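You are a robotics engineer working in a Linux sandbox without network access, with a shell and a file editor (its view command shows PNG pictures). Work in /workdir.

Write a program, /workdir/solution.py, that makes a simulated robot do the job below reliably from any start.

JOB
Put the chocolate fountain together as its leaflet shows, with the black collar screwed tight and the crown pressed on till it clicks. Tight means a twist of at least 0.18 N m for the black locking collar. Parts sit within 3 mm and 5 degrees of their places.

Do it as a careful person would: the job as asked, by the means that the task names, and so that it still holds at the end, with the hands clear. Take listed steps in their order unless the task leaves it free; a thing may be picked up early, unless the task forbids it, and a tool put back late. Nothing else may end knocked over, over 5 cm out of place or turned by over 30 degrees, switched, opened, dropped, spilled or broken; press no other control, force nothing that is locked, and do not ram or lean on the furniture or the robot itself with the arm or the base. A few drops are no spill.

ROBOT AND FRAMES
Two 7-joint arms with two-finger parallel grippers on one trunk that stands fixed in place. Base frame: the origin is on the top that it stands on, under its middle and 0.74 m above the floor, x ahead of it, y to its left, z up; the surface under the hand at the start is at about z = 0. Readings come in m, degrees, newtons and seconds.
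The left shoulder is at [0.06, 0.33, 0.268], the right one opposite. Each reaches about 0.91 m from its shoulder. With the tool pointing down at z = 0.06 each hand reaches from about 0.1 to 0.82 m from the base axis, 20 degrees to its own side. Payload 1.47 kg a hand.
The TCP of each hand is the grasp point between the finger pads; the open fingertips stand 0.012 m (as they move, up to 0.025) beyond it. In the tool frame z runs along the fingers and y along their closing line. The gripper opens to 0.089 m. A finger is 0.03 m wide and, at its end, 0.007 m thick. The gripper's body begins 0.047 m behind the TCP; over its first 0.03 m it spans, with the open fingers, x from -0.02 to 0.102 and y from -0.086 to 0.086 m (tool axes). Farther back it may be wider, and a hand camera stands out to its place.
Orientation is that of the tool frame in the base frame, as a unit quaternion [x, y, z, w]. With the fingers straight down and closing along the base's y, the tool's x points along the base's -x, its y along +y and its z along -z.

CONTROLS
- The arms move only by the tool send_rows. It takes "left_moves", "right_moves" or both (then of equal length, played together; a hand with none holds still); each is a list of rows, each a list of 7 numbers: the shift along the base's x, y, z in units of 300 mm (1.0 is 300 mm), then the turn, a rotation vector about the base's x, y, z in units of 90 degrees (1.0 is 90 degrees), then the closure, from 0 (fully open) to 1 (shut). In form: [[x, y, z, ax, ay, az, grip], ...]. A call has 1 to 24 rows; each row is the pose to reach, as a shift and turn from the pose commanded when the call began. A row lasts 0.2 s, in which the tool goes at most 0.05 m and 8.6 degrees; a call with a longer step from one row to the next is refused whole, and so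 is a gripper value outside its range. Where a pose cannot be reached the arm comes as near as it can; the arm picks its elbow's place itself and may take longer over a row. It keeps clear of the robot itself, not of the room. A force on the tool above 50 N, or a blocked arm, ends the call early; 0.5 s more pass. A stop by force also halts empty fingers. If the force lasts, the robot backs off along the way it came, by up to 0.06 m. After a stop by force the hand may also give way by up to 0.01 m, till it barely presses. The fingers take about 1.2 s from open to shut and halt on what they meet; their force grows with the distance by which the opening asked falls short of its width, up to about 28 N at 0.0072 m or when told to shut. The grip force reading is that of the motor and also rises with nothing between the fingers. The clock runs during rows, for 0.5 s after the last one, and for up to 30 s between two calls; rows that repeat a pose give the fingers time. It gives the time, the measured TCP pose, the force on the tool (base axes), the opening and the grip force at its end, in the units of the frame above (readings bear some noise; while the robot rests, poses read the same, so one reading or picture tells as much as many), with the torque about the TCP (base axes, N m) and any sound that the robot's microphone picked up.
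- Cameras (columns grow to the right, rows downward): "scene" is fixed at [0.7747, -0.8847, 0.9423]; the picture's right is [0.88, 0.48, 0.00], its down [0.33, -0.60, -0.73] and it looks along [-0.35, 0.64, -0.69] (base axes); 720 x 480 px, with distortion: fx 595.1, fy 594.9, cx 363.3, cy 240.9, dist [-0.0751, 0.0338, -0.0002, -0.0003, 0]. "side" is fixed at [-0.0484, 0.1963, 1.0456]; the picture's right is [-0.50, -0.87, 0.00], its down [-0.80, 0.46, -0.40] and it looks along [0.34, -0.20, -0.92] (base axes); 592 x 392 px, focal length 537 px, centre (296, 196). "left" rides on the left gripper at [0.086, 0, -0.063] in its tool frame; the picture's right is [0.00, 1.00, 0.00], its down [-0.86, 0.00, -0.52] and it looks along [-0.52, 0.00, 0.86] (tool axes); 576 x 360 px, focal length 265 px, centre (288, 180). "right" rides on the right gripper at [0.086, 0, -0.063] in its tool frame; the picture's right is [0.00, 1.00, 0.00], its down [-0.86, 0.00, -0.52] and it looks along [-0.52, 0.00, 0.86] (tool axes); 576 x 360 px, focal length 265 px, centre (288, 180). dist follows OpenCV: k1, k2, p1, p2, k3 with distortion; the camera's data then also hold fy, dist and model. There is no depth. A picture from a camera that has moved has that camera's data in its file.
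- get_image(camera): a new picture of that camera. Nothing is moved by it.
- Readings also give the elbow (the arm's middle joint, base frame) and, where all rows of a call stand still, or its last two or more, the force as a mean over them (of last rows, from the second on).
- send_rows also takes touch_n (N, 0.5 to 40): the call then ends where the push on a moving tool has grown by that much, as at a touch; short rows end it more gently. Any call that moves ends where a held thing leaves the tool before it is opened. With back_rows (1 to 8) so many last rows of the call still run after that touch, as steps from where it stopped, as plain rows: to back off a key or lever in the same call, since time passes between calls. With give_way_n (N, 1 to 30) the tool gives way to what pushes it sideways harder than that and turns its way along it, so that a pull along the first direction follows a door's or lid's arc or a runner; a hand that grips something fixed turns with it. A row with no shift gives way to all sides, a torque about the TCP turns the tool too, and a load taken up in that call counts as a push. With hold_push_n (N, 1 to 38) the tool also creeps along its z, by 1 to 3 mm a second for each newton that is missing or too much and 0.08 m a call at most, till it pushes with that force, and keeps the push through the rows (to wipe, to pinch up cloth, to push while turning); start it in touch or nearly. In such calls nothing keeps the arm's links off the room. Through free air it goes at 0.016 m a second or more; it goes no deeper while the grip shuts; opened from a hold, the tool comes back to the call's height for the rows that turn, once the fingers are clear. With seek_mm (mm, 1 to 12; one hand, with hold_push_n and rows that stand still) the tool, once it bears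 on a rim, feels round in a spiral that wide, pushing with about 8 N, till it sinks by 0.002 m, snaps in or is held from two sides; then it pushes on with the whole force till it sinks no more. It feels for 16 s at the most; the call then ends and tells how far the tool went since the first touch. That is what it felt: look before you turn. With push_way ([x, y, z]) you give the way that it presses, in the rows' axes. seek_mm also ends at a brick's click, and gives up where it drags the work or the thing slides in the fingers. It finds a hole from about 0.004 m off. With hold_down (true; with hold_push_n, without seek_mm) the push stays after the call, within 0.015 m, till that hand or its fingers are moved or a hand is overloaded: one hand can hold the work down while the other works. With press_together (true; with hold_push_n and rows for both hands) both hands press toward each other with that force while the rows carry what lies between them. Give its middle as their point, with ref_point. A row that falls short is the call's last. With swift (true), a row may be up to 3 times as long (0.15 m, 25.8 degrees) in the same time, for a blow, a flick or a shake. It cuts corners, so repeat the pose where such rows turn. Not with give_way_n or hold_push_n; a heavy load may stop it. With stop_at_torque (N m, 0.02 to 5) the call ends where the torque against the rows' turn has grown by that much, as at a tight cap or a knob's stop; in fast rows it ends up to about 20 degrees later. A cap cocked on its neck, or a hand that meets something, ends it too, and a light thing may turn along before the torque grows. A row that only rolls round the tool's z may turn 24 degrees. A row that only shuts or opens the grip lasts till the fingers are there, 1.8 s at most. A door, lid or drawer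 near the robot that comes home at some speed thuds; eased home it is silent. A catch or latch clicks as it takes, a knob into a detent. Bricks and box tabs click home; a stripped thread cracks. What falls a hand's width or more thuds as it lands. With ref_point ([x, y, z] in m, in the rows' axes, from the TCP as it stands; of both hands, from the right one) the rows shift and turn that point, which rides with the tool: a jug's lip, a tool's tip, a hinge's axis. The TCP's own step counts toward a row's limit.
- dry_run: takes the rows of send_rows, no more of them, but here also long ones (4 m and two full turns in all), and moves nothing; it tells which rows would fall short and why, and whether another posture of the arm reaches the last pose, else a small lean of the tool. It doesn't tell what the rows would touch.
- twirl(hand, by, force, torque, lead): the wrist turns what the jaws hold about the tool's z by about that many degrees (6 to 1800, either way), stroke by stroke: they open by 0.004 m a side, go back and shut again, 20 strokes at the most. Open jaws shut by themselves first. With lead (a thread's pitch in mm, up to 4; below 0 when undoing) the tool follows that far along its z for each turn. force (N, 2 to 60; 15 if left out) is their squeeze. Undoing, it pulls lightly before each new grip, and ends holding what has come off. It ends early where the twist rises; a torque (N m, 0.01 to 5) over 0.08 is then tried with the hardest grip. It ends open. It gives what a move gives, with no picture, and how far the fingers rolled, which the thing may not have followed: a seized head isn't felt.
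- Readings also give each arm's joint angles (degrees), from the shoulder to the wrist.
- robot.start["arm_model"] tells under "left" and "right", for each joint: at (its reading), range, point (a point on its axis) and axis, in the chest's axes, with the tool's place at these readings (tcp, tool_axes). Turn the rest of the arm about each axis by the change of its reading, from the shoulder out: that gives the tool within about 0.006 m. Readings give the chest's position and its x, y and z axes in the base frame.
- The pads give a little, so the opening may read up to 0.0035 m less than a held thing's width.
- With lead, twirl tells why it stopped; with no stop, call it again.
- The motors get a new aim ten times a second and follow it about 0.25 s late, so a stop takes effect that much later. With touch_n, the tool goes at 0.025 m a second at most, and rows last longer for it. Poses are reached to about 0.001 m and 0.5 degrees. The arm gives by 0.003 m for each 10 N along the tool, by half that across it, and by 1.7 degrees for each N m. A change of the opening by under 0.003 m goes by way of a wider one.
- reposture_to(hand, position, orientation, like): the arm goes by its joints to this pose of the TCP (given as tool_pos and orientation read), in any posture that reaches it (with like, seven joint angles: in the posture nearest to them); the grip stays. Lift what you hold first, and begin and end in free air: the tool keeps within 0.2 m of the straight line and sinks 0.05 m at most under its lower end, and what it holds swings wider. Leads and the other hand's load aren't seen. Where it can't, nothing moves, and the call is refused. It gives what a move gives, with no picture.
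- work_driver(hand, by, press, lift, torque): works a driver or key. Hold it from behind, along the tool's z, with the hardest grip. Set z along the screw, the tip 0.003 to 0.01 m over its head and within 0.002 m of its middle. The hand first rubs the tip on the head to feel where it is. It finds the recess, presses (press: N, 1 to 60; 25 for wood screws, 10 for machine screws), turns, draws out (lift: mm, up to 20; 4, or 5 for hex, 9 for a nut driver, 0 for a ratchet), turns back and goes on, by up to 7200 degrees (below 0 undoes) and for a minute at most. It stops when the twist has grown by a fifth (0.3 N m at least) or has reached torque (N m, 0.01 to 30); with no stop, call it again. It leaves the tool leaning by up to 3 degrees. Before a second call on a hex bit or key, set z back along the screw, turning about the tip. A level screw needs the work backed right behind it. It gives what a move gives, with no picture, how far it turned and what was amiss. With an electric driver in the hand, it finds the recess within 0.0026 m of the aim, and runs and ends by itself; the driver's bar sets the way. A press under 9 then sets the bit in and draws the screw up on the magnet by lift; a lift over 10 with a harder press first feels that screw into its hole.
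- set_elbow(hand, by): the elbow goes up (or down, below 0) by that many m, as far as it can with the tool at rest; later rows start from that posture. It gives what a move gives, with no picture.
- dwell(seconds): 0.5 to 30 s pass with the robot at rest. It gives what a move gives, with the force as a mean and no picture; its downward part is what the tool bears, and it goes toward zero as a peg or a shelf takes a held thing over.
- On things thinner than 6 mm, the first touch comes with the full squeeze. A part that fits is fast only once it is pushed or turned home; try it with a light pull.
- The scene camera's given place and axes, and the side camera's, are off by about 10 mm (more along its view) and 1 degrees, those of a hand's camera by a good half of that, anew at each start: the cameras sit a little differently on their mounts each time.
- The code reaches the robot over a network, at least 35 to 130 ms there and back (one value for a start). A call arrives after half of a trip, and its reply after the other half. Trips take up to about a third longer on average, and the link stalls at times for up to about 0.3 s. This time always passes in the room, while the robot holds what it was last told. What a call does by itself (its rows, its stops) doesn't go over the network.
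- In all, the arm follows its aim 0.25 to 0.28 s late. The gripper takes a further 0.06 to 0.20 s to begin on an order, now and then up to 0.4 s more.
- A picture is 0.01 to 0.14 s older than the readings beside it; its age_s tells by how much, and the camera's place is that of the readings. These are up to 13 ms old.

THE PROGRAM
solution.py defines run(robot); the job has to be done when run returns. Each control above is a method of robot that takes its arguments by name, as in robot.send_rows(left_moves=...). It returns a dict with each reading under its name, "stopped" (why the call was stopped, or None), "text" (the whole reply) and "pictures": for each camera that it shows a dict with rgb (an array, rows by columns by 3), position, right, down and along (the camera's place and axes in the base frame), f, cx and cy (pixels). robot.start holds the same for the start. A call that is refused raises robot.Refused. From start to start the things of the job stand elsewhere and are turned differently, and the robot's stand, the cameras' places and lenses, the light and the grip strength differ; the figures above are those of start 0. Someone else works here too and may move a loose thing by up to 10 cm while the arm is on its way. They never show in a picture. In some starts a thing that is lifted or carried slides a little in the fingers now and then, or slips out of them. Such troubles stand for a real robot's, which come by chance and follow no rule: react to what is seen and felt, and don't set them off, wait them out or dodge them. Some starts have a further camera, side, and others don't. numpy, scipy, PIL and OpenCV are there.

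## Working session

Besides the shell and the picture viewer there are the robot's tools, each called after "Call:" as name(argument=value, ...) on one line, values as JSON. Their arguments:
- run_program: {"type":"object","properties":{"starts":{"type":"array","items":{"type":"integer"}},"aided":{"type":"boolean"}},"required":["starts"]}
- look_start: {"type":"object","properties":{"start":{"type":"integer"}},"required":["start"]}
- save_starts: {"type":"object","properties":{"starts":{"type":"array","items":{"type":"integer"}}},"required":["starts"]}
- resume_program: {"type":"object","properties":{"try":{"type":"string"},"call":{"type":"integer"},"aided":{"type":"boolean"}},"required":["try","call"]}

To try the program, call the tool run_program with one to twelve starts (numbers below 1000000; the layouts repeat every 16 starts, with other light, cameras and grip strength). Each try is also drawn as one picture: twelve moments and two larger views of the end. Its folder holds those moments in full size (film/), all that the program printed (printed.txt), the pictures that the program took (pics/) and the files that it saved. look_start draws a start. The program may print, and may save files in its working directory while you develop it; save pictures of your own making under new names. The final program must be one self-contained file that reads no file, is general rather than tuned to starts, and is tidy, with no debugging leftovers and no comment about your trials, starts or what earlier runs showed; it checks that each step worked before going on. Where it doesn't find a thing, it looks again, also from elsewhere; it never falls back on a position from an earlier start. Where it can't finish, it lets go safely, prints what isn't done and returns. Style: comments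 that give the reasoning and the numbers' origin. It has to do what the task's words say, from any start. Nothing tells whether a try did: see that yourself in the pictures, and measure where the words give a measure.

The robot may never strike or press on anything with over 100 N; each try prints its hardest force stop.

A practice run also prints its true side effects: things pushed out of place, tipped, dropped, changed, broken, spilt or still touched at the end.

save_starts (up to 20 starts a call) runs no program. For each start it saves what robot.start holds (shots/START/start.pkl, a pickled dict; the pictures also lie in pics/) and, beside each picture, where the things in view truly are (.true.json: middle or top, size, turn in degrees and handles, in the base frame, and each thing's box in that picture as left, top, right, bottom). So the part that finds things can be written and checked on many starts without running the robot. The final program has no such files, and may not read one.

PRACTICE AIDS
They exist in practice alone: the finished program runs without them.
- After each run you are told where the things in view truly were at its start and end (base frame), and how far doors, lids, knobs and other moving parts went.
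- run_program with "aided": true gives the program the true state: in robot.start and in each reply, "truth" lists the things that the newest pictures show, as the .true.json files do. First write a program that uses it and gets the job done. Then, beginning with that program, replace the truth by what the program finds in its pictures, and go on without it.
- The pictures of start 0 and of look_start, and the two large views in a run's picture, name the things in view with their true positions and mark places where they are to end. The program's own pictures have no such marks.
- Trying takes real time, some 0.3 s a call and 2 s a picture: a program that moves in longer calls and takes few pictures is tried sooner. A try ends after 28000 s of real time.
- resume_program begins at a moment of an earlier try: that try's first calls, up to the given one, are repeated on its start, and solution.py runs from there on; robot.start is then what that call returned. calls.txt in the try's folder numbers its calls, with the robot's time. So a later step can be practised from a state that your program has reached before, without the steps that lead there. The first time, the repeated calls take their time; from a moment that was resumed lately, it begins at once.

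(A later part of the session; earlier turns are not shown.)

```bash
cd /workdir; cat src/d_vision.py src/e_room.py
```

```text
# --------------------------------------------------------------------------------------- seeing

# Colours as (log red/green, log blue/green, mean log level): their middles and spreads under the
# room's lights. Steel mirrors what is round it, so it spreads the most.
COLOURS = {"teal": ((-0.43, 0.07, 4.58), (0.09, 0.08, 0.5)), "red": ((1.15, -0.08, 4.25), (0.22, 0.09, 0.4)),
           "steel": ((-0.01, -0.03, 4.85), (0.07, 0.055, 0.5)), "cream": ((0.03, -0.11, 4.95), (0.05, 0.05, 0.4)),
           "black": ((0.04, -0.03, 2.7), (0.08, 0.08, 0.4)), "dark": ((0.36, -0.12, 3.0), (0.18, 0.11, 0.36)),
           "brown": ((0.5, -0.22, 3.95), (0.11, 0.11, 0.35))}
# Pieces of a finger's outline (mm; across, outward from the pad, beyond the tip).
FINGER_EDGES = (((-15.5, 0.4, -28), (-15.5, 0.4, -5)), ((-11, 0.75, 0), (11, 0.75, 0)),
                ((14.5, 3, -1.1), (14.5, 7, -1.1)), ((15, 7.3, -11), (15, 7.3, -3)))
# A hand camera's stated pose is steady to 0.15 mm and 0.04 degrees, its mount off by 6 mm and 0.6.
VIEW_NOISE = np.array([0.00015] * 3 + [0.0007] * 3)
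MOUNT_ERROR = np.array([0.006] * 3 + [0.01] * 3)
# A part's match is 0.45 to 0.85 where it is; look-alikes reach 0.48.
LIKELY, CERTAIN = 0.42, 0.54
# The ways a part may be off, as columns of shift (m) and tilt (radians) about its middle.
ANY_WAY = np.diag([0.004] * 3 + [0.15] * 3)
LEVEL_SHIFT = ANY_WAY[:, :2]


class Camera:
    """What is learnt about a hand's camera: where it truly sits, from its stated pose, and its colour cast."""

    def __init__(self):
        self.mount, self.cast = Pose(), np.zeros(3, np.float32)


class View:
    """A hand camera's picture."""

    def __init__(self, picture, camera, gap, robot_balls):
        self.rgb, self.camera, self.gap = picture["rgb"], camera, gap
        u, _, vt = np.linalg.svd(np.stack([picture["right"], picture["down"], picture["along"]], 1))
        self.stated = Pose(picture["position"], u @ vt)
        self.tool = self.stated * CAMERA_MOUNT.inverse()
        # The stated centre counts from the picture's corner, OpenCV from the first pixel's middle.
        self.focal, self.centre = picture["f"], np.array([picture["cx"], picture["cy"]]) - 0.5
        self.robot_balls = robot_balls
        # Dividing by the brightness round about lifts the dark parts' edges, which are sharp but faint.
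        smooth = cv2.GaussianBlur(np.float32(self.rgb), (0, 0), 0.6)
        light = np.sqrt(cv2.GaussianBlur(smooth.mean(2), (0, 0), 4) / 64 + 0.08)[..., None]
        self.slopes = [cv2.Sobel(smooth, -1, 1 - k, k, scale=1 / 8) / light for k in (0, 1)]
        red, green, blue = np.moveaxis(np.log(cv2.GaussianBlur(smooth, (0, 0), 0.8) + 10), -1, 0)
        self.tints = np.stack([red - green, blue - green, (red + green + blue) / 3], -1)
        self.refresh()

    def refresh(self):
        """Take up the newest calibration, and note how far each pixel sees before it meets the robot."""
        self.eye = self.stated * self.camera.mount
        rays, centres = unit(self.rays(4)), self.eye.to_local(self.robot_balls[:, :3])
        along = np.float32(rays) @ np.float32(centres.T)
        meets = along > np.sqrt(np.abs((centres ** 2).sum(1) - self.robot_balls[:, 3] ** 2))
        self.free = np.float32(np.where(meets, along, 9).min(-1) * rays[..., 2]).repeat(4, 0).repeat(4, 1)
        tip, inner = fingertip(self.gap), self.gap / 2
        for side, (thick, end) in itertools.product((1, -1), ((0.008, tip), (0.011, tip - 0.011), (0.03, tip - 0.05))):
            box = itertools.product((-0.017, 0.017), side * np.array([inner - 0.0004, inner + thick + 0.001]),
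                                    (end + 0.001, -0.047))
            corners = self.project(self.tool.to_world(list(box)))[0]
            cv2.fillConvexPoly(self.free, cv2.convexHull(np.int32(np.round(corners))), 0)
        self.free[[0, 1, -2, -1]] = self.free[:, [0, 1, -2, -1]] = 0

    def project(self, points):
        local = self.eye.to_local(points)
        depth = local[..., 2]
        return local[..., :2] / np.maximum(depth, 0.01)[..., None] * self.focal + self.centre, depth

    def rays(self, every):
        """The rays through the middles of squares of so many pixels, in the camera's frame."""
        row, column = np.indices(np.array(self.rgb.shape[:2]) // every) * every + (every - 1) / 2
        return np.dstack([column - self.centre[0], row - self.centre[1], 0 * row + self.focal])

    def table_spots(self):
        """For each pixel, x and y of the spot where it looks at z = 0."""
        rays = self.rays(1) @ self.eye.R.T
        return self.eye.p[:2] + rays[..., :2] * self.eye.p[2] / np.maximum(-rays[..., 2:], 1e-3)

    def pixels_of(self, points):
        """Rows and columns of these points, and which of them are in view."""
        pixels, depth = self.project(points)
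        column, row = np.moveaxis(np.int32(np.clip(pixels + 0.5, 0, np.array(self.free.shape[::-1]) - 1)), -1, 0)
        return (row, column), (self.free[row, column] > depth) & (depth > 0.02)

    def sees(self, points, others=()):
        """Which points are in view; others are (name, pose) of parts that may hide them."""
        seen = self.pixels_of(points)[1]
        for name, pose in others:
            seen[seen] = ~SHAPES[name].hides(pose.to_local(points[seen]), pose.to_local(self.eye.p))
        return seen

    def likeness(self, pixels, colour):
        """How like this colour the pixels are, 0 to 1; it halves at 2.5 times the colour's spread."""
        middle, spread = np.float32(COLOURS[colour])
        return 1 / (1 + (((self.tints[pixels] - self.camera.cast - middle) / (2.5 * spread)) ** 2).sum(-1) ** 2)

    def contrast(self, pixels, normals):
        """The change of colour per pixel across edges with these normals, less half that along them."""
        gx, gy = (cv2.remap(s, np.float32(pixels), None, cv2.INTER_LINEAR) for s in self.slopes)
        nx, ny = np.float32(normals.T)[:, :, None, None]
        across, along = gx * nx + gy * ny, gy * nx - gx * ny
        return np.maximum(np.sqrt((across ** 2).sum(-1)) - 0.5 * np.sqrt((along ** 2).sum(-1)), 0)


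class Trace:
    """Edges of a model as one view should show them."""
    FAINT = 5.0  # contrast at which an edge counts half; grain and soft shadows stay under it

    def __init__(self, view, points, tangents, trust):
        self.view, self.points, self.trust = view, points, trust
        self.pixels, self.depth = view.project(points)
        ahead = view.project(points + 1e-4 * tangents)[0] - self.pixels + 1e-12
        self.normals = unit(ahead)[:, ::-1] * [1, -1]

    @classmethod
    def of_part(cls, view, name, pose, others=(), every=2.0):
        """One point for so many pixels of edge."""
        shape, eye = SHAPES[name], pose.to_local(view.eye.p)
        points, tangents, trust = shape.edges(eye, every * np.linalg.norm(eye - shape.middle) / view.focal)
        points, tangents = pose.to_world(points), tangents @ pose.R.T
        keep = view.sees(points, others)
        return cls(view, points[keep], tangents[keep], trust[keep])

    @classmethod
    def of_fingers(cls, view):
        """The straight edges of the open fingers' outline."""
        tip, inner = fingertip(view.gap), view.gap / 2
        points, tangents = [], []
        for side, (a, b) in itertools.product((1, -1), FINGER_EDGES):
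            a, b = ((np.array(end) / 1000 + [0, inner, tip]) * [1, side, 1] for end in (a, b))
            points += list(np.linspace(a, b, 10))
            tangents += [unit(b - a)] * 10
        return cls(view, view.tool.to_world(points), np.array(tangents) @ view.tool.R.T, np.ones(len(points)))

    def support(self, shifts):
        """For each shift of the model, the trust of the points that then lie on an edge."""
        if not len(self.points):
            return np.zeros(len(shifts))
        contrasts = (self.view.contrast(self.view.project(self.points[:, None] + some)[0], self.normals)
                     for some in np.split(shifts, range(300, len(shifts), 300)))
        return np.concatenate([self.trust @ (c / (c + self.FAINT)) for c in contrasts])

    def misses(self, reach):
        """How far (pixels, along the normal) the best edge within reach lies, and its strength (0 to 1)."""
        steps = np.arange(-reach - 0.5, reach + 0.6, 0.5)
        contrast = self.view.contrast(self.pixels[:, None] + steps[:, None] * self.normals[:, None], self.normals)
        before, here, after = contrast[:, :-2], contrast[:, 1:-1], contrast[:, 2:]
        strength = np.where((here > before) & (here >= after), here / (here + self.FAINT), 0)
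        best = np.arange(len(here)), np.argmax(strength ** 2 * np.exp(-(steps[1:-1] / reach) ** 2), 1)
        vertex = (after - before)[best] / (4 * (2 * here - before - after)[best] + 1e-6)
        return steps[1:-1][best[1]] + np.clip(vertex, -0.25, 0.25), strength[best]

    def rates(self):
        """Pixels along the normal for each m that a point moves, in base axes."""
        slant = ((self.pixels - self.view.centre) * self.normals).sum(1, keepdims=True)
        return np.hstack([self.normals * self.view.focal, -slant]) / self.depth[:, None] @ self.view.eye.R.T


def grid(reach, step, heights=(0.0,)):
    """Level shifts within a disc, at each of the heights."""
    line = np.arange(-int(reach / step), int(reach / step) + 1) * step
    return np.array([s for s in itertools.product(line, line, heights) if np.hypot(s[0], s[1]) <= reach + 1e-9])


def agreement(views, name, pose, others=(), shifts=np.zeros((1, 3)), every=2.0):
    """For each shift of a part, the share of its edges that the pictures bear out."""
    traces = [Trace.of_part(view, name, pose, others, every) for view in views]
    # The added trust keeps a few lucky points of a part that is barely in view from counting.
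    return sum(t.support(shifts) for t in traces) / (sum(t.trust.sum() for t in traces) + 16 / every)


def match(views, name, pose, others=()):
    """How well the pictures show this part at this pose, by its edges and its colour, 0 to 1."""
    if name == "tower":  # its flanks mirror the table, so its colour tells little
        return 0.9 * agreement(views, name, pose, others)[0]
    body = pose.to_world(SHAPES[name].body)
    likeness = np.concatenate([view.likeness(view.pixels_of(body)[0], SHAPES[name].colour)[view.sees(body, others)]
                               for view in views])
    shown = 0.85 if name == "auger" else 1  # its flights, which are not modelled, hide some of its edges
    return agreement(views, name, pose, others)[0] / shown * np.sqrt(likeness.sum() / (len(likeness) + 1))


def adjust(views, poses, doubt, others=(), calibrate=False, reaches=(3, 3, 2, 2, 1.5)):
    """Least squares of the parts' poses (a dict by name) on the views' edges; returns the new poses.

    With calibrate, the cameras' mounts are fitted too, held by the edges of the open fingers.
    """
    poses, cameras = dict(poses), list(dict.fromkeys(view.camera for view in views))
    ends = np.cumsum([0] + [doubt.shape[1]] * len(poses) + [6] * (len(cameras) + len(views)))
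    columns = {key: slice(a, b) for key, a, b in zip([*poses, *cameras, *views], ends, ends[1:])}
    so_far = np.zeros(ends[-1])
    for reach in reaches:
        normal, pull = np.eye(ends[-1]), -so_far.copy()
        for view, name in itertools.product(views, list(poses) + ["fingers"] * calibrate):
            if name == "fingers":
                trace = Trace.of_fingers(view)
            else:
                trace = Trace.of_part(view, name, poses[name],
                                      list(others) + [item for item in poses.items() if item[0] != name])
            if not len(trace.points):
                continue
            miss, strength = trace.misses(reach)
            rates, rows = trace.rates(), np.zeros((len(miss), ends[-1]))
            by_eye = -np.hstack([rates @ view.eye.R, np.cross(trace.points - view.eye.p, rates) @ view.eye.R])
            rows[:, columns[view.camera]] = by_eye * MOUNT_ERROR * calibrate
            if name != "fingers":
                lever = trace.points - poses[name].to_world(SHAPES[name].middle)
                rows[:, columns[name]] = np.hstack([rates, np.cross(lever, rates)]) @ doubt
                rows[:, columns[view]] = by_eye * VIEW_NOISE
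            weight = trace.trust * strength ** 2 / (1 + (2.5 * miss / reach) ** 2)
            normal += rows.T @ (rows * weight[:, None])
            pull += rows.T @ (weight * miss)
        step = np.linalg.solve(normal, pull)
        for name, pose in poses.items():
            so_far[columns[name]] += step[columns[name]]
            change = doubt @ step[columns[name]]
            poses[name] = pose.turned(turn(change[3:]), pose.to_world(SHAPES[name].middle)).moved(change[:3])
        if calibrate:
            for camera in cameras:
                change = step[columns[camera]] * MOUNT_ERROR
                camera.mount *= Pose(change[:3], turn(change[3:]))
            for view in views:
                view.refresh()
    return poses


def fit(views, name, guesses, shifts, doubt, others=()):
    """The pose that suits the pictures best: the best of these guesses and shifts, then adjusted."""
    scores = np.array([agreement(views, name, guess, others, shifts, every=4.0) for guess in guesses])
    best, shift = np.unravel_index(scores.argmax(), scores.shape)
    return adjust(views, {name: guesses[best].moved(shifts[shift])}, doubt, others, reaches=(4, 3, 2, 2, 1.5))[name]


def find_fingers(views):
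    """Set the mount of these views' camera roughly, by where its open fingers show."""
    shifts = grid(0.013, 0.0007, np.arange(-0.012, 0.0121, 0.0015))
    support = sum(Trace.of_fingers(view).support(shifts @ view.eye.R.T) for view in views)
    views[0].camera.mount *= Pose(-shifts[support.argmax()])
    for view in views:
        view.refresh()
    adjust(views, {}, LEVEL_SHIFT, calibrate=True)


class ColourMap:
    """Where the views show a colour, in slices over the ground (a grid of points).

    Pixels that look past the ground, at the robot's feet or at the masked clouds of points don't count.
    """
    CELL, SLICE = 0.004, 0.008

    def __init__(self, views, colour, ground, masked=()):
        self.views, self.colour, self.ground, self.slices = views, colour, ground, {}
        self.masks = []
        for view in views:
            spots = view.table_spots()
            mask = np.uint8(((spots > ground[3, 3, :2]) & (spots < ground[-4, -4, :2])).all(-1))
            for cloud in list(masked) + FLANGES:
                pixels, depth = view.project(cloud)
                if depth.max() > 0.02:
                    hull = cv2.convexHull(np.int32(pixels[depth > 0.02]))
                    cv2.polylines(cv2.fillConvexPoly(mask, hull, 0), [hull], True, 0, 5)
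            self.masks.append(mask)

    @classmethod
    def area(cls, low, high):
        """Points at z = 0 that fill a rectangle."""
        x, y = np.meshgrid(*(np.arange(a, b, cls.CELL) for a, b in zip(low, high)), indexing="ij")
        return np.stack([x, y, 0 * x], -1)

    def at(self, height):
        level = int(round(height / self.SLICE))
        if level not in self.slices:
            total, count = 0.0, 0.4  # a point that only one view sees counts less
            for view, mask in zip(self.views, self.masks):
                pixels, seen = view.pixels_of(self.ground + UP * level * self.SLICE)
                seen = seen * mask[pixels]
                total, count = total + seen * view.likeness(pixels, self.colour), count + seen
            self.slices[level] = np.float32(total / count)
        return self.slices[level]

    def places(self, name, attitudes, count):
        """The poses, among these attitudes all over the ground, at which a part covers most of the colour."""
        shape = SHAPES[name]
        scores = np.array([sum(cv2.warpAffine(self.at(z), np.array([[1, 0, -y / self.CELL], [0, 1, -x / self.CELL]]),
                                              self.ground.shape[1::-1])
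                               for x, y, z in attitude.to_world(shape.body)) for attitude in attitudes])
        # Glare on the table has pale colours too, but it spreads wide, where a part makes a peak.
        width = int((4 * shape.radius + 0.04) / self.CELL)
        peaks = (scores - 0.7 * ndimage.uniform_filter(scores, (1, width, width))) / len(shape.body)
        for _ in range(count):
            k, *cell = np.unravel_index(peaks.argmax(), peaks.shape)
            if peaks.max() < 0.12:
                return
            place = self.ground[tuple(cell)]
            yield attitudes[k].moved(place)
            peaks[:, np.linalg.norm((self.ground - place)[..., :2], axis=-1) < 0.025] = 0


def find_board(views):
    """The board's middle: where a rectangle of its size holds the most teal."""
    ground = ColourMap.area((0.0, -0.7), (0.75, 0.7))
    teal = ColourMap(views, "teal", ground).at(BOARD_TOP)
    held = ndimage.uniform_filter(np.minimum(teal, 0.5), np.int32(2 * BOARD_HALF / ColourMap.CELL))
    if held.max() < 0.2:
        raise Trouble("the teal board is not in sight")
    return ground[np.unravel_index(held.argmax(), held.shape)][:2]


def balance(views, board):
    """Set the cameras' casts by the board: the other colours are off by 0.8 of what its teal is off."""
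    spots = ColourMap.area(board - 0.9 * BOARD_HALF, board + 0.9 * BOARD_HALF).reshape(-1, 3) + UP * BOARD_TOP
    for camera in {view.camera for view in views}:
        tints = [view.tints[view.pixels_of(spots)[0]][view.sees(spots)] for view in views if view.camera is camera]
        camera.cast = 0.8 * (np.median(np.concatenate(tints), 0) - np.float32(COLOURS["teal"][0]))


def best_views(views, name, pose, others, count, nearest=0.0):
    """The views that show the most of this part from close by, but not closer than nearest."""
    body = pose.to_world(SHAPES[name].body[::3])

    def worth(view):
        away = np.linalg.norm(view.eye.p - body.mean(0))
        return view.sees(body, others).sum() / (away + 3 * max(nearest - away, 0))
    return sorted(views, key=worth, reverse=True)[:count]


def edge_places(views, name, room, count):
    """The upright poses all over the table that the edges in the pictures bear out best, in tiles of 8 cm."""
    found, tile = [], grid(0.057, 0.002)
    tile = tile[np.abs(tile).max(1) <= 0.04]
    for middle in room.ground()[10::20, 10::20].reshape(-1, 3):
        places = (middle + tile)[room.is_open(middle + tile, SHAPES[name].radius)]
        if len(places):
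            places[:, 2] = room.floor(places)
            near = best_views(views, name, Pose(middle), (), 3, nearest=0.3)
            scores = agreement(near, name, Pose(middle), (), places - middle, every=8.0)
            found.append((scores.max(), Pose(places[scores.argmax()])))
    for _, pose in sorted(found, key=lambda item: -item[0])[:count]:
        yield pose


def variants(name, guess):
    """A guess at a loose part's pose, and the poses like it that fitting alone would not reach."""
    middle = guess.to_world(SHAPES[name].middle)
    if guess.axis[2] ** 2 < 0.5:  # it lies: it may point a little aside, or the other way
        return [guess.turned(rot_z(float(way + end)), middle) for way in (0, -4, 4, -8, 8) for end in (0, 180)]
    # It stands: on the table or on the board, and a low part may lean on the board's edge or a neighbour.
    level = guess.turned(swing(guess.axis, UP * np.sign(guess.axis[2])), middle)
    leans = [turn(rot_z(float(way))[0] * 0.25) for way in range(0, 360, 60) if SHAPES[name].height < 0.032]
    return ([guess] + [level.moved(UP * rise) for rise in (0, -BOARD_TOP, BOARD_TOP)]
            + [level.turned(lean, middle).moved(UP * rise) for lean in leans for rise in (-0.004, 0.004)])


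def search(views, name, attitudes, room):
    """Where a part may rest on the table in one of these attitudes: (match, pose), the best first."""
    shape, others, found = SHAPES[name], room.without(name), []
    # The known parts are masked, but a small one could have fallen into the basin or onto the base.
    masked = [pose.to_world(SHAPES[other].cover[:, :3]) for other, pose in others
              if other not in ("base", "basin") or shape.colour in ("steel", "cream")]
    places = list(ColourMap(views, shape.colour, room.ground(), masked + [room.leaflet()]).places(name, attitudes, 7))
    for guess in itertools.chain(places, edge_places(views, name, room, 3) if name == "tower" else ()):
        if any(SHAPES[other].distance(pose.to_local(guess.to_world(shape.body))).min() < -0.012 for other, pose in others):
            continue
        near = best_views(views, name, guess, others, 3)
        pose = fit(near, name, variants(name, guess), grid(0.01 + shape.height / 12, 0.002), ANY_WAY, others)
        body = pose.to_world(shape.body)
        if body[:, 2].min() < -0.008:  # deeper in the table than the cameras' errors explain
            continue
        # A glimpse of a corner of it proves little.
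        shown = sum(view.sees(body, others).mean() for view in views)
        found.append((match(views, name, pose, others) * min(0.5 + shown / 2, 1), pose))
        if found[-1][0] > CERTAIN:
            break
    return sorted(found, key=lambda item: -item[0])


# ------------------------------------------------------------------------------------- the room

BOARD_HALF, BOARD_TOP = np.array([0.165, 0.4]), 0.009
# From the board's middle: the leaflet's foot is 0.17 m ahead and the fridge's side 0.5 m to the left.
# The fridge's door stands out from that side, from 0.22 m ahead.
LEAFLET_FOOT, FRIDGE_SIDE, FRIDGE_DOOR = 0.17, 0.5, (0.22, 0.44)
TABLE_LOW, TABLE_HIGH = np.array([-0.42, -0.425]), np.array([0.37, 0.425])
# The camera mast between the arms, and the arms' feet, as capsules (from, to, radius).
STAND = [((0, 0, -0.05), (0, 0, 0.03), 0.052), ((0.02, 0, 0.07), (-0.09, 0, 0.07), 0.037),
         ((-0.01, 0, 0.07), (-0.2, 0, 0.8), 0.028)]
FEET = [((0.06, y, -0.05), (0.06, y, top), radius) for y in (-0.33, 0.33) for top, radius in ((0.22, 0.052), (-0.02, 0.072))]
FIXED_BALLS = balls([(np.multiply(a, 1000), np.multiply(b, 1000), 1000 * r - 5) for a, b, r in STAND + FEET[::2]])
FLANGES = [rot_z(np.arange(0.0, 360, 20)) @ [radius, 0, 0.005] + [x, y, 0]
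           for x, y, radius in ((0.06, -0.33, 0.068), (0.06, 0.33, 0.068), (0, 0, 0.05))]
LINK_PADDING = 0.012  # the links' shells are known less well than the hand


def capsule_distance(points, capsules):
    distances = []
    for a, b, radius in capsules:
        way = np.subtract(b, a)
        along = np.clip((points - a) @ way / (way @ way), 0, 1)
        distances.append(np.linalg.norm(points - a - along[..., None] * way, axis=-1) - radius)
    return np.min(distances, 0)


def box_distance(beyond):
    """Signed distance from a box, given how far points lie beyond each pair of its faces."""
    return np.linalg.norm(np.maximum(beyond, 0), axis=-1) + np.minimum(beyond.max(-1), 0)


class Room:
    """The board's middle and the poses of the parts that are not in a hand."""

    def __init__(self, board):
        self.board, self.parts = np.array(board, float), {}
        self.mounted = ["base"]  # the parts that make up the fountain so far, all on one axis
        self.unknown = 0.0  # up to this height things may stand that have not been found
        self.suspects = []  # (name, pose) of where a part that is being looked for might be

    def floor(self, points):
        """Height of the board or the table under these points."""
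        return BOARD_TOP * (np.abs(points[..., :2] - self.board) < BOARD_HALF).all(-1)

    def is_open(self, points, margin):
        """Which points lie this far inside the table's free area, before the leaflet and clear of the robot."""
        low, high = self.board + TABLE_LOW + margin, self.board + [LEAFLET_FOOT + margin, TABLE_HIGH[1]] - margin
        return (((points[..., :2] > low) & (points[..., :2] < high)).all(-1)
                & (capsule_distance(points * [1, 1, 0], STAND + FEET) > margin - 0.005))

    def without(self, *names):
        return [(name, pose) for name, pose in self.parts.items() if name not in names]

    def ground(self):
        """Points all over the table on which a part could rest, the fountain's top included."""
        ground = ColourMap.area(self.board + TABLE_LOW, self.board + TABLE_HIGH)
        ground[..., 2] = self.floor(ground)
        for name, reach, height in (("base", 0.06, 0.073), ("basin", 0.08, 0.003)):
            if name in self.parts:
                pose = self.parts[name]
                ground[np.linalg.norm((ground - pose.p)[..., :2], axis=-1) < reach, 2] = pose.p[2] + height
        return ground

    def leaflet(self):
        """Points over the leaflet's face, and along the back of its stand, 0.2 m behind its foot."""
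        section = [(0.405 * z, z) for z in np.linspace(0, 0.27, 6)] + [(0.2, 0)]
        return np.array([[*self.board + [LEAFLET_FOOT + x, y], z] for y in np.linspace(-0.24, 0.24, 9) for x, z in section])

    def distances(self, points, skip=()):
        """From each point to each obstacle in turn (first axis)."""
        x, y, z = np.moveaxis(points - [*self.board, 0], -1, 0)
        board = box_distance(np.stack([np.abs(x) - BOARD_HALF[0], np.abs(y) - BOARD_HALF[1], z - BOARD_TOP], -1))
        # The leaflet leans back by 22 degrees; it is 0.42 wide, 0.265 high and up to 0.03 off the middle.
        leaflet = box_distance(np.stack([0.375 * z - 0.927 * (x - LEAFLET_FOOT), np.abs(y) - 0.24, z - 0.27], -1))
        fridge = np.minimum(FRIDGE_SIDE - y, box_distance(FRIDGE_DOOR - np.stack([x, y], -1)))
        found = [np.minimum(z - self.unknown, board), fridge, leaflet, capsule_distance(points, STAND),
                 np.minimum(0.42 - x, points[..., 0] + 0.2)]  # cupboards ahead, chairs behind
        return found + [BULKS[name].distance(pose.to_local(points)) for name, pose in self.without(*skip) + self.suspects]
```

```bash
cd /workdir; cat src/f_moves.py
```

```text
# --------------------------------------------------------------------------------------- moving

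# An option's tools are the pose that matters and then the way out from it; its load is the hand as balls.
Option = collections.namedtuple("Option", "cost tools load")
# A plan has the number of its option, the posture at its first pose, and that at its last.
Plan = collections.namedtuple("Plan", "cost option posture entry")
# Postures that hold an idle arm high and out of the way, the left one clear of the fridge.
PARKED = {"left": np.array([22.0, -5, 5, 50, 0, 75, 0]), "right": np.array([-25.0, -20, 0, 70, 0, 90, 0])}
STILL = np.zeros(3)


class Link:
    """The robot's controls, with the newest readings kept, and the sounds that were heard."""

    def __init__(self, robot):
        self.robot, self.reply, self.sounds = robot, robot.start, ""

    def call(self, control, **arguments):
        try:
            reply = getattr(self.robot, control)(**arguments)
        except self.robot.Refused as refusal:
            raise Blocked("%s was refused: %s" % (control, refusal)) from None
        if "left_tool_pos" in reply:
            self.reply = reply
        self.sounds += str(reply.get("heard", ""))
        if "left the tool" in (reply.get("stopped") or ""):
            raise Trouble("the part slipped out of the fingers")
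        return reply


def with_part(hand, name, in_hand):
    """The balls of a hand and those of the part in it, in the tool frame."""
    cover = BULKS[name].cover
    return np.vstack([hand, np.c_[in_hand.to_world(cover[:, :3]), cover[:, 3]]])


class Arm:
    """One arm: its readings, what it holds, and moves that keep clear of the room."""
    TRAVEL_MARGIN, CARRY_MARGIN = 0.02, 0.015

    def __init__(self, link, hand, room):
        self.link, self.hand, self.room, self.other = link, hand, room, None
        self.closure, self.held, self.in_hand = 0.0, None, None
        self.biases = []

    def reading(self, name):
        return np.array(self.link.reply[self.hand + "_" + name])

    @property
    def q(self):
        return self.reading("joint angles")

    @property
    def gap(self):
        return float(self.reading("finger_gap"))

    @property
    def read_tool(self):
        return Pose(self.reading("tool_pos"), Rotation.from_quat(self.reading("orientation")).as_matrix())

    @property
    def tool(self):
        """The tool's pose as the camera's data give it; the plain reading is off by a steady mm."""
        bias = np.mean(self.biases, 0) if self.biases else np.zeros(6)
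        return Pose(self.read_tool.p + bias[:3], turn(bias[3:]) @ self.read_tool.R)

    def load(self):
        """The hand and what it holds, as balls in the tool frame."""
        return with_part(hand_balls(self.gap), self.held, self.in_hand) if self.held else hand_balls(self.gap)

    def link_balls(self):
        return np.c_[arm_centres(self.hand, self.q), LINK_RADII]

    def all_balls(self, bare=False):
        load = hand_balls(self.gap) if bare else self.load()
        return np.vstack([self.link_balls(), np.c_[self.tool.to_world(load[:, :3]), load[:, 3]]])

    # ------------------------------------------------------------------------------- clearance

    def from_other(self, centres, radii):
        """The least distance of these balls from the other arm, less the 2 cm that the robot keeps itself."""
        other, centres = np.float32(self.other.all_balls()), np.float32(centres)
        other = other[other[:, 3] > 0.01]  # the fingers' small balls lie within those 2 cm of larger ones
        squared = (centres ** 2).sum(-1)[..., None] + (other[:, :3] ** 2).sum(1) - 2 * centres @ other[:, :3].T
        return ((np.sqrt(np.abs(squared)) - other[:, 3]).min(-1) - radii).min(-1) - 0.03

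    def load_clearance(self, p, R, load, skip=()):
        """For tool poses (any leading shape), the room that the load has to each obstacle (first axis)."""
        centres = p[..., None, :] + load[:, :3] @ np.swapaxes(R, -1, -2)
        # The robot itself keeps a hand 0.015 to 0.035 m from the arms' feet.
        distances = self.room.distances(centres, skip) + [capsule_distance(centres, FEET) - 0.02]
        return np.array([(d - load[:, 3]).min(-1) for d in distances] + [self.from_other(centres, load[:, 3])])

    def link_clearance(self, q):
        """The same for the links, at postures q."""
        centres, radii = arm_centres(self.hand, q), LINK_RADII + LINK_PADDING
        feet = np.where(LINK_OF_BALL > 2, capsule_distance(centres, FEET), 1)
        distances = [(d - radii).min(-1) for d in self.room.distances(centres) + [feet]]
        near, far = LINK_OF_BALL <= 1, LINK_OF_BALL == 5
        ends = np.concatenate([centres[..., far, :], forward(self.hand, q)[0][..., None, :]], -2)
        own = np.linalg.norm(ends[..., None, :] - centres[..., None, near, :], axis=-1).min((-1, -2)) - 0.11
        return np.array(distances + [own, self.from_other(centres, radii)])

    def clearance(self, q, load, ceiling=1.0):
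        """Both together; and in case it slips, a held part must stay over the table and under the ceiling."""
        rows = [self.link_clearance(q), self.load_clearance(*forward(self.hand, q), load)]
        if self.held:
            middle = self.held_middle(q) - [*self.room.board, 0]
            rows.append(np.c_[middle[:, :2] - TABLE_LOW, [LEAFLET_FOOT + 0.04, TABLE_HIGH[1], ceiling] - middle].T - 0.04)
        return np.concatenate(rows)

    def held_middle(self, q):
        p, R = forward(self.hand, q)
        return p + R @ self.in_hand.to_world(SHAPES[self.held].middle)

    def hand_room(self, option, skip=()):
        """The least room that an option leaves the hand. The fingers may come as near to the floor as they like."""
        p, R = np.array([t.p for t in option.tools]), np.array([t.R for t in option.tools])
        room = self.load_clearance(p, R, option.load, skip).min(1)
        return min(room[0] + 0.02 * (room[0] > 0), room[1:].min())

    # -------------------------------------------------------------------------------- planning

    def free_postures(self, options, skip, effort):
        """Yields batches of (costs, option numbers, postures) that reach the options, the cheapest first.

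        The hand need not keep clear of the parts named in skip. A posture costs what effort says,
        and more for being cramped and for nearing a limit or a singularity.
        """
        q, which = postures(self.hand, [option.tools[0] for option in options])
        cost = (np.array([option.cost for option in options], float)[which] + effort(q, which)
                + 4 * np.maximum(15 - np.minimum(q - JOINT_LOW, JOINT_HIGH - q), 0).sum(1)
                + np.maximum(np.abs(q[:, 2]) - 60, 0) + 3 * np.maximum(25 - np.abs(q[:, 5]), 0))
        hand_room = functools.lru_cache(None)(lambda i: self.hand_room(options[i], skip))
        order = np.argsort(cost)
        for batch in np.split(order, range(800, len(order), 800)):
            room = np.array([hand_room(i) for i in which[batch]])
            batch, room = batch[room > 0], room[room > 0]
            if len(batch):
                link_room = self.link_clearance(q[batch]).min(0)
                total = cost[batch] + 4000 * np.maximum(0.025 - link_room, 0) + 6000 * np.maximum(0.015 - room, 0)
                best = [k for k in np.argsort(total) if link_room[k] > 0]
                if best:
                    yield total[best], which[batch[best]], q[batch[best]]

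    def plans(self, options, skip=(), effort=None):
        """Yields Plans, best first; unless told otherwise, the effort is the motion to get there."""
        tries = collections.Counter()
        effort = effort or (lambda q, _: 0.5 * joint_distance(q, self.q))
        for batch in self.free_postures(options, skip, effort) if options else ():
            for cost, option, q in zip(*batch):
                tries[option] += 1
                way = self.straight_way(q, options[option].tools[1:]) if tries[option] <= 3 else None
                if way is not None:
                    yield Plan(cost, option, q, way[-1])

    def straight_way(self, q, tools):
        """The postures from q straight through these poses, or None if the links cannot go that way."""
        way = np.array([q])
        for tool in tools:
            leg = follow(self.hand, way[-1], tool)
            if leg is None or self.link_clearance(leg[1:]).min() < 0:
                return None
            way = np.vstack([way, leg[1:]])
        return way

    def free_part(self, q, tools):
        """Of a way out from posture q through these poses: as many of them as are free, and the last posture."""
        for count, tool in enumerate(tools):
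            way = self.straight_way(q, [tool])
            room = None if way is None else self.clearance(way, self.load())
            if way is None or (room.min(1) < np.minimum(room[:, 0] - 0.003, self.CARRY_MARGIN)).any():
                return tools[:count], q
            q = way[-1]
        return tools, q

    def route(self, goal, rise):
        """Postures from here to the goal, between which the joints can turn evenly; None if there are none.

        A held part goes no more than rise over the higher end of its way.
        """
        start, load = self.q, self.load()
        ends = np.array([start, goal])
        ceiling = self.held_middle(ends)[:, 2].max() + 0.04 + self.TRAVEL_MARGIN + rise if self.held else None
        # Where an end lies nearer to an obstacle than the margin, the way must only come no nearer.
        least = np.minimum(self.clearance(ends, load, ceiling).min(1) - 0.002, self.TRAVEL_MARGIN)[:, None]

        def advance(a, b):
            """The farthest posture on the way from a to b that is free."""
            way = np.linspace(a, b, int(np.abs(a - b).max() / 2.5) + 2)
            for first in range(1, len(way), 12):
                blocked = (self.clearance(way[first:first + 12], load, ceiling) < least).any(0)
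                if blocked.any():
                    return way[max(first + blocked.argmax() - 2, 0)]
            return b

        # Two trees of free ways grow from the ends toward random postures until they meet.
        trees, chance = ([[start]], [[goal]]), np.random.default_rng(0)
        for attempt in range(300):
            aim = start + (goal - start) * chance.random() + chance.normal(0, min(10 + attempt, 50), 7)
            aim = np.clip(aim, JOINT_LOW + 3, JOINT_HIGH - 3) if attempt else goal
            met = []
            for tree in trees[::(-1) ** attempt]:
                branch = min(tree, key=lambda way: np.linalg.norm(way[-1] - aim))
                aim = advance(branch[-1], aim)
                met.append(branch + [aim])
                tree += [met[-1]] * bool(np.abs(aim - branch[-1]).max() > 3)
            if np.allclose(met[0][-1], met[1][-1]):
                out, back = met[::(-1) ** attempt]
                stops, route = out[1:] + back[-2::-1], [start]
                while stops:
                    last = max([0] + [i for i, stop in enumerate(stops) if advance(route[-1], stop) is stop])
                    route, stops = route + [stops[last]], stops[last + 1:]
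                return route
        return None

    # ----------------------------------------------------------------------------------- going

    def enter(self, plans):
        """Travel to the entry of the first of these plans that a free way leads to, and return it."""
        for rise, count in ((0.04, 3), (0.12, 3), (1.0, 6))[0 if self.held else 2:]:
            for plan in itertools.islice(plans, count):
                route = self.route(plan.entry, rise)
                if route:
                    self.travel(route)
                    return plan
        raise Blocked("the %s arm finds no free way" % self.hand)

    def travel(self, route):
        """Go by the joints, in legs of 50 degrees so that the robot keeps to the planned way."""
        for a, b in zip(route, route[1:]):
            for q in np.linspace(a, b, int(np.abs(a - b).max() / 50) + 2)[1:]:
                p, R = forward(self.hand, q)
                try:
                    stopped = self.link.call("reposture_to", hand=self.hand, position=p.tolist(), like=q.tolist(),
                                             orientation=Rotation.from_matrix(R).as_quat().tolist())["stopped"]
                except Blocked:  # the robot may dislike a folded posture, and yet go straight to its pose
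                    if not self.free_part(self.q, [Pose(p, R)])[0]:
                        raise
                    stopped = self.move(Pose(p, R))
                if stopped:
                    raise Trouble("the %s arm was stopped on its way: %s" % (self.hand, stopped))

    def park(self):
        goal = np.r_[PARKED[self.hand][:6], np.clip(self.q[6], -150, 150)]
        if np.linalg.norm(arm_centres(self.hand, self.q) - arm_centres(self.hand, goal), axis=1).max() > 0.05:
            self.enter([Plan(0, 0, goal, goal)])

    def rows(self, rows, **options):
        """Play rows of (shift, rotation vector in radians), 24 a call; returns why they were stopped, if so."""
        rows, done = np.array([[*np.divide(shift, 0.3), *np.divide(twist, np.pi / 2), 0] for shift, twist in rows]), 0
        for part in np.split(rows, range(24, len(rows), 24)):
            moves = {self.hand + "_moves": (part - done + np.eye(7)[6] * self.closure).tolist()}
            stopped, done = self.link.call("send_rows", **moves, **options)["stopped"], part[-1]
            if stopped:
                return stopped
        return None

    def move(self, tool, step=0.025, **options):
        """Go straight toward this pose, by at most step and 6 degrees a row, easing in and out."""
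        shift, twist = tool.p - self.tool.p, Rotation.from_matrix(tool.R @ self.tool.R.T).as_rotvec()
        count = int(max(np.linalg.norm(shift) / step, np.linalg.norm(twist) / 0.105))
        shares = np.cumsum([0.5] + [1.0] * count + [0.5]) / (count + 1)
        return self.rows([(shift * share, twist * share) for share in shares], **options)

    def sink(self, depth, touches):
        """Go down till the load touches; returns whether it did.

        A stop takes effect 0.25 s late and each mm more presses with 3 N, so the tool creeps
        at 1 mm a row near the depths at which touches are to be expected.
        """
        depths = [0.0]
        while depths[-1] < depth:
            near = any(-0.003 < touch - depths[-1] < 0.007 for touch in touches)
            depths.append(depths[-1] + (0.001 if near else 0.004))
        return bool(self.shift([-UP * down for down in depths[1:]], touch_n=3))

    def shift(self, shifts, **options):
        return self.rows([(shift, np.zeros(3)) for shift in shifts], **options)

    def wrench(self, about):
        """After rows that ended at rest: the force on the tool, and the torque about a point."""
        force = self.reading("mean force")
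        return force, self.reading("wrist_torque") + np.cross(self.tool.p - about, force)

    def go(self, tool):
        """Move through free air, where nothing should stop the arm."""
        stopped = self.move(tool)
        if np.linalg.norm(self.tool.p - tool.p) > 0.006:
            raise Trouble("the %s arm fell short: %s" % (self.hand, stopped))

    def back_off(self):
        """Draw the hand back along its fingers, else up, till it is 2 cm clear of all things."""
        tool, best = self.tool, (-1.0, None)
        for length, way in itertools.product((0.05, 0.08, 0.12), (-tool.axis, UP)):
            line = [tool.moved(way * share * length) for share in np.linspace(0, 1, 9)]
            room = self.load_clearance(np.array([t.p for t in line]), tool.R, self.load())
            if (room.min(1) > np.minimum(room[:, 0], 0.01) - 0.004).all() and follow(self.hand, self.q, line[-1]) is not None:
                best = max(best, (min(room[:, -1].min(), 0.02), line[-1]), key=lambda found: found[0])
        self.move(best[1] or tool.moved(-tool.axis * 0.05))

    def set_gap(self, gap):
        self.closure = float(np.clip(1 - gap / FULL_GAP, 0, 1))
        self.shift([STILL] * 2)
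```

```bash
cd /workdir; cat src/g_scout.py
```

```text
# ----------------------------------------------------------------------------- finding the parts

# Large parts first: once found, they mask the pictures for the smaller ones of their colour.
SEARCH_ORDER = ("basin", "large tier", "medium tier", "small tier", "tower", "auger", "ring", "crown", "collar")
# Three views from 0.42 m cover the right arm's side of the table; the left arm's are their mirror images.
SURVEY = np.array([(0.42, -0.28, 0), (0.12, -0.2, 0), (0.33, 0.03, 0)])
TALLEST = 0.17  # the tower standing on the board, and 1 cm
LYING = {"tower": 94, "auger": 90, "crown": 75}  # the tilt of a part that lies on its two widest rims


def lying(name):
    return [SHAPES[name].resting(LYING.get(name, 90), heading) for heading in range(0, 360, 15)]


def attitudes_of(name):
    """The attitudes in which a part can come to rest, in groups; it is laid out in one of the first group."""
    groups = [lying(name), [Pose()]] if name == "tower" else [[Pose()], lying(name)]
    # Long parts don't stay on their heads, and the ring and the collar are alike at both ends.
    return groups + [[SHAPES[name].resting(180, 0)]] * (name not in ("tower", "auger", "ring", "collar"))


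def is_near(name, one, other):
    """Whether two poses of a part agree to 3 mm and 5 degrees."""
    middle = SHAPES[name].middle
    return np.linalg.norm(one.to_world(middle) - other.to_world(middle)) < 0.003 and angle_between(one.axis, other.axis) < 5


def viewpoints(arm, target, distance, elevation, unlike):
    """Options to see the target from about this elevation, and from another side than the eyes in unlike."""
    chance = np.random.default_rng(len(unlike))
    heading, side, lean, across, upward = chance.uniform((0, -25, -70, -0.3, -0.3), (360, 25, 90, 0.3, 0.05), (1100, 5)).T
    axes = rot_z(heading + 90) @ rot_y(side) @ rot_z(-90.0) @ rot_y(180 - lean)
    # The target may lie off the picture's middle (across, upward), but not down among the fingers.
    sights = (axes @ CAMERA_MOUNT.R @ unit(np.c_[across, upward, np.ones_like(side)])[..., None])[..., 0]
    costs = 4 * np.abs(np.degrees(np.arcsin(-sights[:, 2])) - elevation) + 60 * np.hypot(across, upward)
    for eye in unlike:
        costs += 4 * np.maximum(55 - np.degrees(np.arccos(np.clip(sights @ unit(target - eye), -1, 1))), 0)
    line, other = target - sights[:, None] * np.linspace(0.06, distance, 12)[:, None], arm.other.all_balls(bare=True)
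    costs += 200 * (capsule_distance(line, STAND + FEET).min(1) < 0.015)
    costs += 200 * ((distance_matrix(line.reshape(-1, 3), other[:, :3]) - other[:, 3]).reshape(len(line), -1).min(1) < 0.015)
    places, load = target - sights * distance - axes @ CAMERA_MOUNT.p, arm.load()
    return [Option(costs[i], [Pose(places[i], axes[i])], load) for i in np.argsort(costs)[:350]]


class Scout:
    """Finds the parts with the hand cameras, and keeps their poses in the room."""

    def __init__(self, arms, room):
        self.arms, self.room = arms, room
        self.cameras = {hand: Camera() for hand in HANDS}
        self.seen = collections.defaultdict(list)  # for each part, the views that showed it where it is
        self.last_place = {}

    def picture(self, arm):
        time.sleep(0.3)  # a picture is up to 0.14 s old, and the arm has only just come to rest
        picture = arm.link.call("get_image", camera=arm.hand)["pictures"][arm.hand]
        robot_balls = np.vstack([arm.link_balls(), arm.other.all_balls(bare=True), FIXED_BALLS])
        view = View(picture, self.cameras[arm.hand], arm.gap, robot_balls)
        arm.biases.append(np.r_[view.tool.p - arm.read_tool.p,
                                Rotation.from_matrix(view.tool.R @ arm.read_tool.R.T).as_rotvec()])
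        return view

    def look(self, arm, target, distance, elevation, unlike=()):
        """A view of the target from another side than the views in unlike."""
        arm.other.park()
        arm.enter(arm.plans(viewpoints(arm, target, distance, elevation, [view.eye.p for view in unlike])))
        return self.picture(arm)

    def arm_for(self, target):
        return self.arms["left" if target[1] > 0 else "right"]

    def survey(self):
        """Look over the table, calibrate both cameras, and find the board and all parts."""
        room, views = self.room, []
        room.unknown = TALLEST
        for hand in ("left", "right"):
            views += [self.look(self.arms[hand], target * MIRROR[hand], 0.42, 80) for target in SURVEY]
            find_fingers(views[-len(SURVEY):])
        room.board = find_board(views)
        balance(views, room.board)
        base = next(ColourMap(views, "brown", room.ground(), [room.leaflet()]).places("base", [Pose()], 1), None)
        if base is None:
            raise Trouble("the fountain's base is not in sight")
        # The base, seen from three sides, tells how each camera sits on its mount.
        base = Pose([*base.p[:2], BOARD_TOP])
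        for hand in HANDS:
            close = []
            for _ in range(3):
                close.append(self.look(self.arms[hand], base.p + UP * 0.08, 0.26, 50, close))
            views += close
            own = [view for view in views if view.camera is self.cameras[hand]]
            base = fit(own, "base", [base], grid(0.016, 0.002), LEVEL_SHIFT)
            base = adjust(own, {"base": base}, LEVEL_SHIFT, calibrate=True, reaches=(8, 6, 4, 3, 2, 2))["base"]
        room.parts["base"], doubtful = base, []
        for name in SEARCH_ORDER:
            found = search(views, name, attitudes_of(name)[0], room)
            if found and found[0][0] > LIKELY:
                room.parts[name] = found[0][1]
            if not found or found[0][0] < (LIKELY + CERTAIN) / 2 or name == "tower":  # any upright bar looks like it
                doubtful.append(name)
            if name == "medium tier":
                self.calibrate(views)
        for name, pose in room.parts.items():
            self.seen[name] = best_views(views, name, pose, room.without(name), 3)
        for name in doubtful:
            with contextlib.suppress(Trouble):  # it is looked for again at its turn, when the table is emptier
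                if name not in room.parts or not self.inspect(name):
                    self.find(name)
        room.unknown = 0.0

    def calibrate(self, views):
        """Refine the cameras' mounts on all parts that stand flat on the board: they lie far apart."""
        flat = {name: Pose([*pose.p[:2], BOARD_TOP]) for name, pose in self.room.parts.items()
                if angle_between(pose.axis, UP) < 4 and abs(pose.p[2] - BOARD_TOP) < 0.005}
        self.room.parts.update(adjust(views, flat, LEVEL_SHIFT, calibrate=True, reaches=(4, 3, 2, 2)))

    def forget(self, name, place=None):
        pose = self.room.parts.pop(name, None)
        self.last_place[name] = pose.p if place is None and pose else place
        self.seen[name] = []

    def confirm(self, name, view):
        """Whether this view shows the part about where it is thought to be; if so, its pose is refined."""
        pose, others = self.room.parts[name], self.room.without(name)
        alone = fit([view], name, [pose], grid(0.007, 0.001), ANY_WAY, others)
        score = match([view], name, alone, others)
        if score < CERTAIN:  # among many other poses one may suit a little better by chance
            other = fit([view], name, variants(name, pose), grid(0.016, 0.0015), ANY_WAY, others)
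            if match([view], name, other, others) > score + 0.06:
                alone, score = other, match([view], name, other, others)
        # A part that shows just where the earlier views put it needs less proof.
        if score < LIKELY - 0.08 * is_near(name, alone, pose):
            return False
        # Earlier views tell its depth better than one view does, unless it has moved since.
        views = self.seen[name][-3:] + [view]
        pose = adjust(views, {name: alone}, ANY_WAY, others, reaches=(4, 3, 2, 2, 1.5))[name]
        if match([view], name, pose, others) < score - 0.06:
            views, pose = [view], alone
        self.seen[name], self.room.parts[name] = views, pose
        if angle_between(pose.axis, UP) < 4:  # nearly level on the table or the board means exactly so
            middle = pose.to_world(SHAPES[name].middle)
            for floor in (0.0, BOARD_TOP):
                if abs(pose.p[2] - floor) < 0.003:
                    self.room.parts.update(adjust(views, {name: Pose([*middle[:2], floor])}, LEVEL_SHIFT, others))
        return True

    def inspect(self, name, first=None):
        """See closely whether a part is about where it is thought to be; it is forgotten if it is not."""
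        if any(self.confirm(name, view) for view in self.views_of(name, first)):
            return True
        self.forget(name)
        return False

    def find(self, name, seat=None):
        """Look for a part: round its last place, then all over the table, then all over it from other sides.

        With the pose of its seat, it is also looked for on its way down there.
        """
        room, last, views = self.room, self.last_place.get(name), []
        rounds = [[(self.arms[hand], target * MIRROR[hand], distance, elevation) for hand in HANDS for target in SURVEY]
                  for distance, elevation in ((0.36, 80), (0.36, 55))]
        if last is not None:
            rounds.insert(0, [(self.arm_for(last), last * [1, 1, 0], 0.33, elevation) for elevation in (80, 55)])
        before, room.unknown = room.unknown, max(room.unknown, min(SHAPES[name].height + 0.02, TALLEST))
        room.suspects = [(name, seat.moved(UP * rise)) for rise in (0, 0.04)] if seat else []
        try:
            for looks in rounds:
                for look in looks:
                    with contextlib.suppress(Blocked):
                        views.append(self.look(*look, unlike=views[-1:]))
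                if not views:
                    continue
                found = [item for attitudes in attitudes_of(name) for item in search(views, name, attitudes, room)]
                if seat:
                    near = best_views(views, name, seat, room.without(name), 3)
                    pose = fit(near, name, [seat], grid(0.002, 0.002, np.arange(0, 0.14, 0.002)), ANY_WAY, room.without(name))
                    found.append((match(near, name, pose, room.without(name)), pose))
                for score, pose in sorted(found, key=lambda item: -item[0])[:2]:
                    if score > LIKELY - 0.05:
                        room.parts[name], self.seen[name] = pose, best_views(views, name, pose, room.without(name), 3)
                        if self.inspect(name):
                            return
        finally:
            room.unknown, room.suspects = before, []
        raise Trouble("the %s is nowhere to be seen" % name)

    def track(self, views, names, held=()):
        """Follow the fountain's axis by the named parts on it; returns whether they showed.

        A held part is measured in the same pictures, so that the cameras' own errors drop out.
        """
        def best(start, reach, step):
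            parts = {name: pose.moved(start * (name in names)) for name, pose in self.room.parts.items()}
            traces = [Trace.of_part(view, name, parts[name], [item for item in parts.items() if item[0] != name] + list(held), 3.0)
                      for view in views for name in names]
            shifts = grid(reach, step)
            scores = sum(trace.support(shifts) for trace in traces) / (sum(trace.trust.sum() for trace in traces) + 30)
            return scores.max(), start + shifts[scores.argmax()]

        # It scores 0.5 to 0.75 where it stands and up to 0.42 elsewhere. Someone may have moved it by 0.1 m.
        score, shift = best(np.zeros(3), 0.004, 0.0004)
        if score < 0.45:
            score, shift = best(best(np.zeros(3), 0.11, 0.002)[1], 0.006, 0.0005)
            if score < 0.53:
                return False
        self.room.parts.update({name: self.room.parts[name].moved(shift) for name in names})
        return True

    def shows(self, name, view):
        """Whether the view shows a part within 2 mm of where it was put."""
        pose, others, shifts = self.room.parts[name], self.room.without(name), grid(0.0015, 0.0005, (-0.001, 0, 0.001))
        pose = pose.moved(shifts[agreement([view], name, pose, others, shifts).argmax()])
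        return match([view], name, pose, others) > LIKELY - 0.04

    def views_of(self, name, first=None):
        """Yields the first view, if one is given, then up to two new close views of a part from other sides."""
        middle, views = self.room.parts[name].to_world(SHAPES[name].middle), [first] * bool(first)
        yield from views
        for elevation in (65, 50):
            with contextlib.suppress(Blocked):
                views.append(self.look(self.arm_for(middle), middle, max(0.2, self.room.unknown + 0.1), elevation, views))
                yield views[-1]

    def measure_held(self, arm, from_beside):
        """Measure how the part sits in the fingers. It may have slid along the pads, or turned between them.

        The hand's own camera sees that foreshortened; the other hand's can see it squarely, from beside.
        """
        name, middle = arm.held, SHAPES[arm.held].middle
        views, others = [self.picture(arm)], self.room.without(name)
        tool, doubt = views[0].tool, ANY_WAY / 3
        pose, (x, y, z) = tool * arm.in_hand, tool.R.T
        if from_beside:
            target, ahead = pose.to_world(middle / 2), np.cross(y, UP)
            with contextlib.suppress(Blocked):
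                arm.other.enter(arm.other.plans(viewpoints(arm.other, target, 0.28, 25, [target + ahead, target - ahead])))
                views.append(self.picture(arm.other))
            arm.other.park()
        near = adjust(views, {name: pose}, doubt, others, reaches=(5, 4, 3, 2, 2, 1.5))[name]
        score = agreement(views, name, near, others)[0]
        if score < 0.7:
            pads = tool.to_world(UP * (fingertip(arm.gap) - 0.008))
            droops = range(-18, 19, 3) if name == "basin" and score < 0.55 else [0]  # its wall is curved
            guesses = [pose.turned(turn(np.radians(y * angle + x * droop)), pads)
                       for angle in range(-30, 31, 3) for droop in droops]
            far = fit(views, name, guesses, grid(0.014, 0.0014)[:, :2] @ [x, z], doubt, others)
            if agreement(views, name, far, others)[0] > score + 0.03:
                near = far
        arm.in_hand = tool.inverse() * near
        self.track(views, self.room.mounted, [(name, near)])
        return views
```

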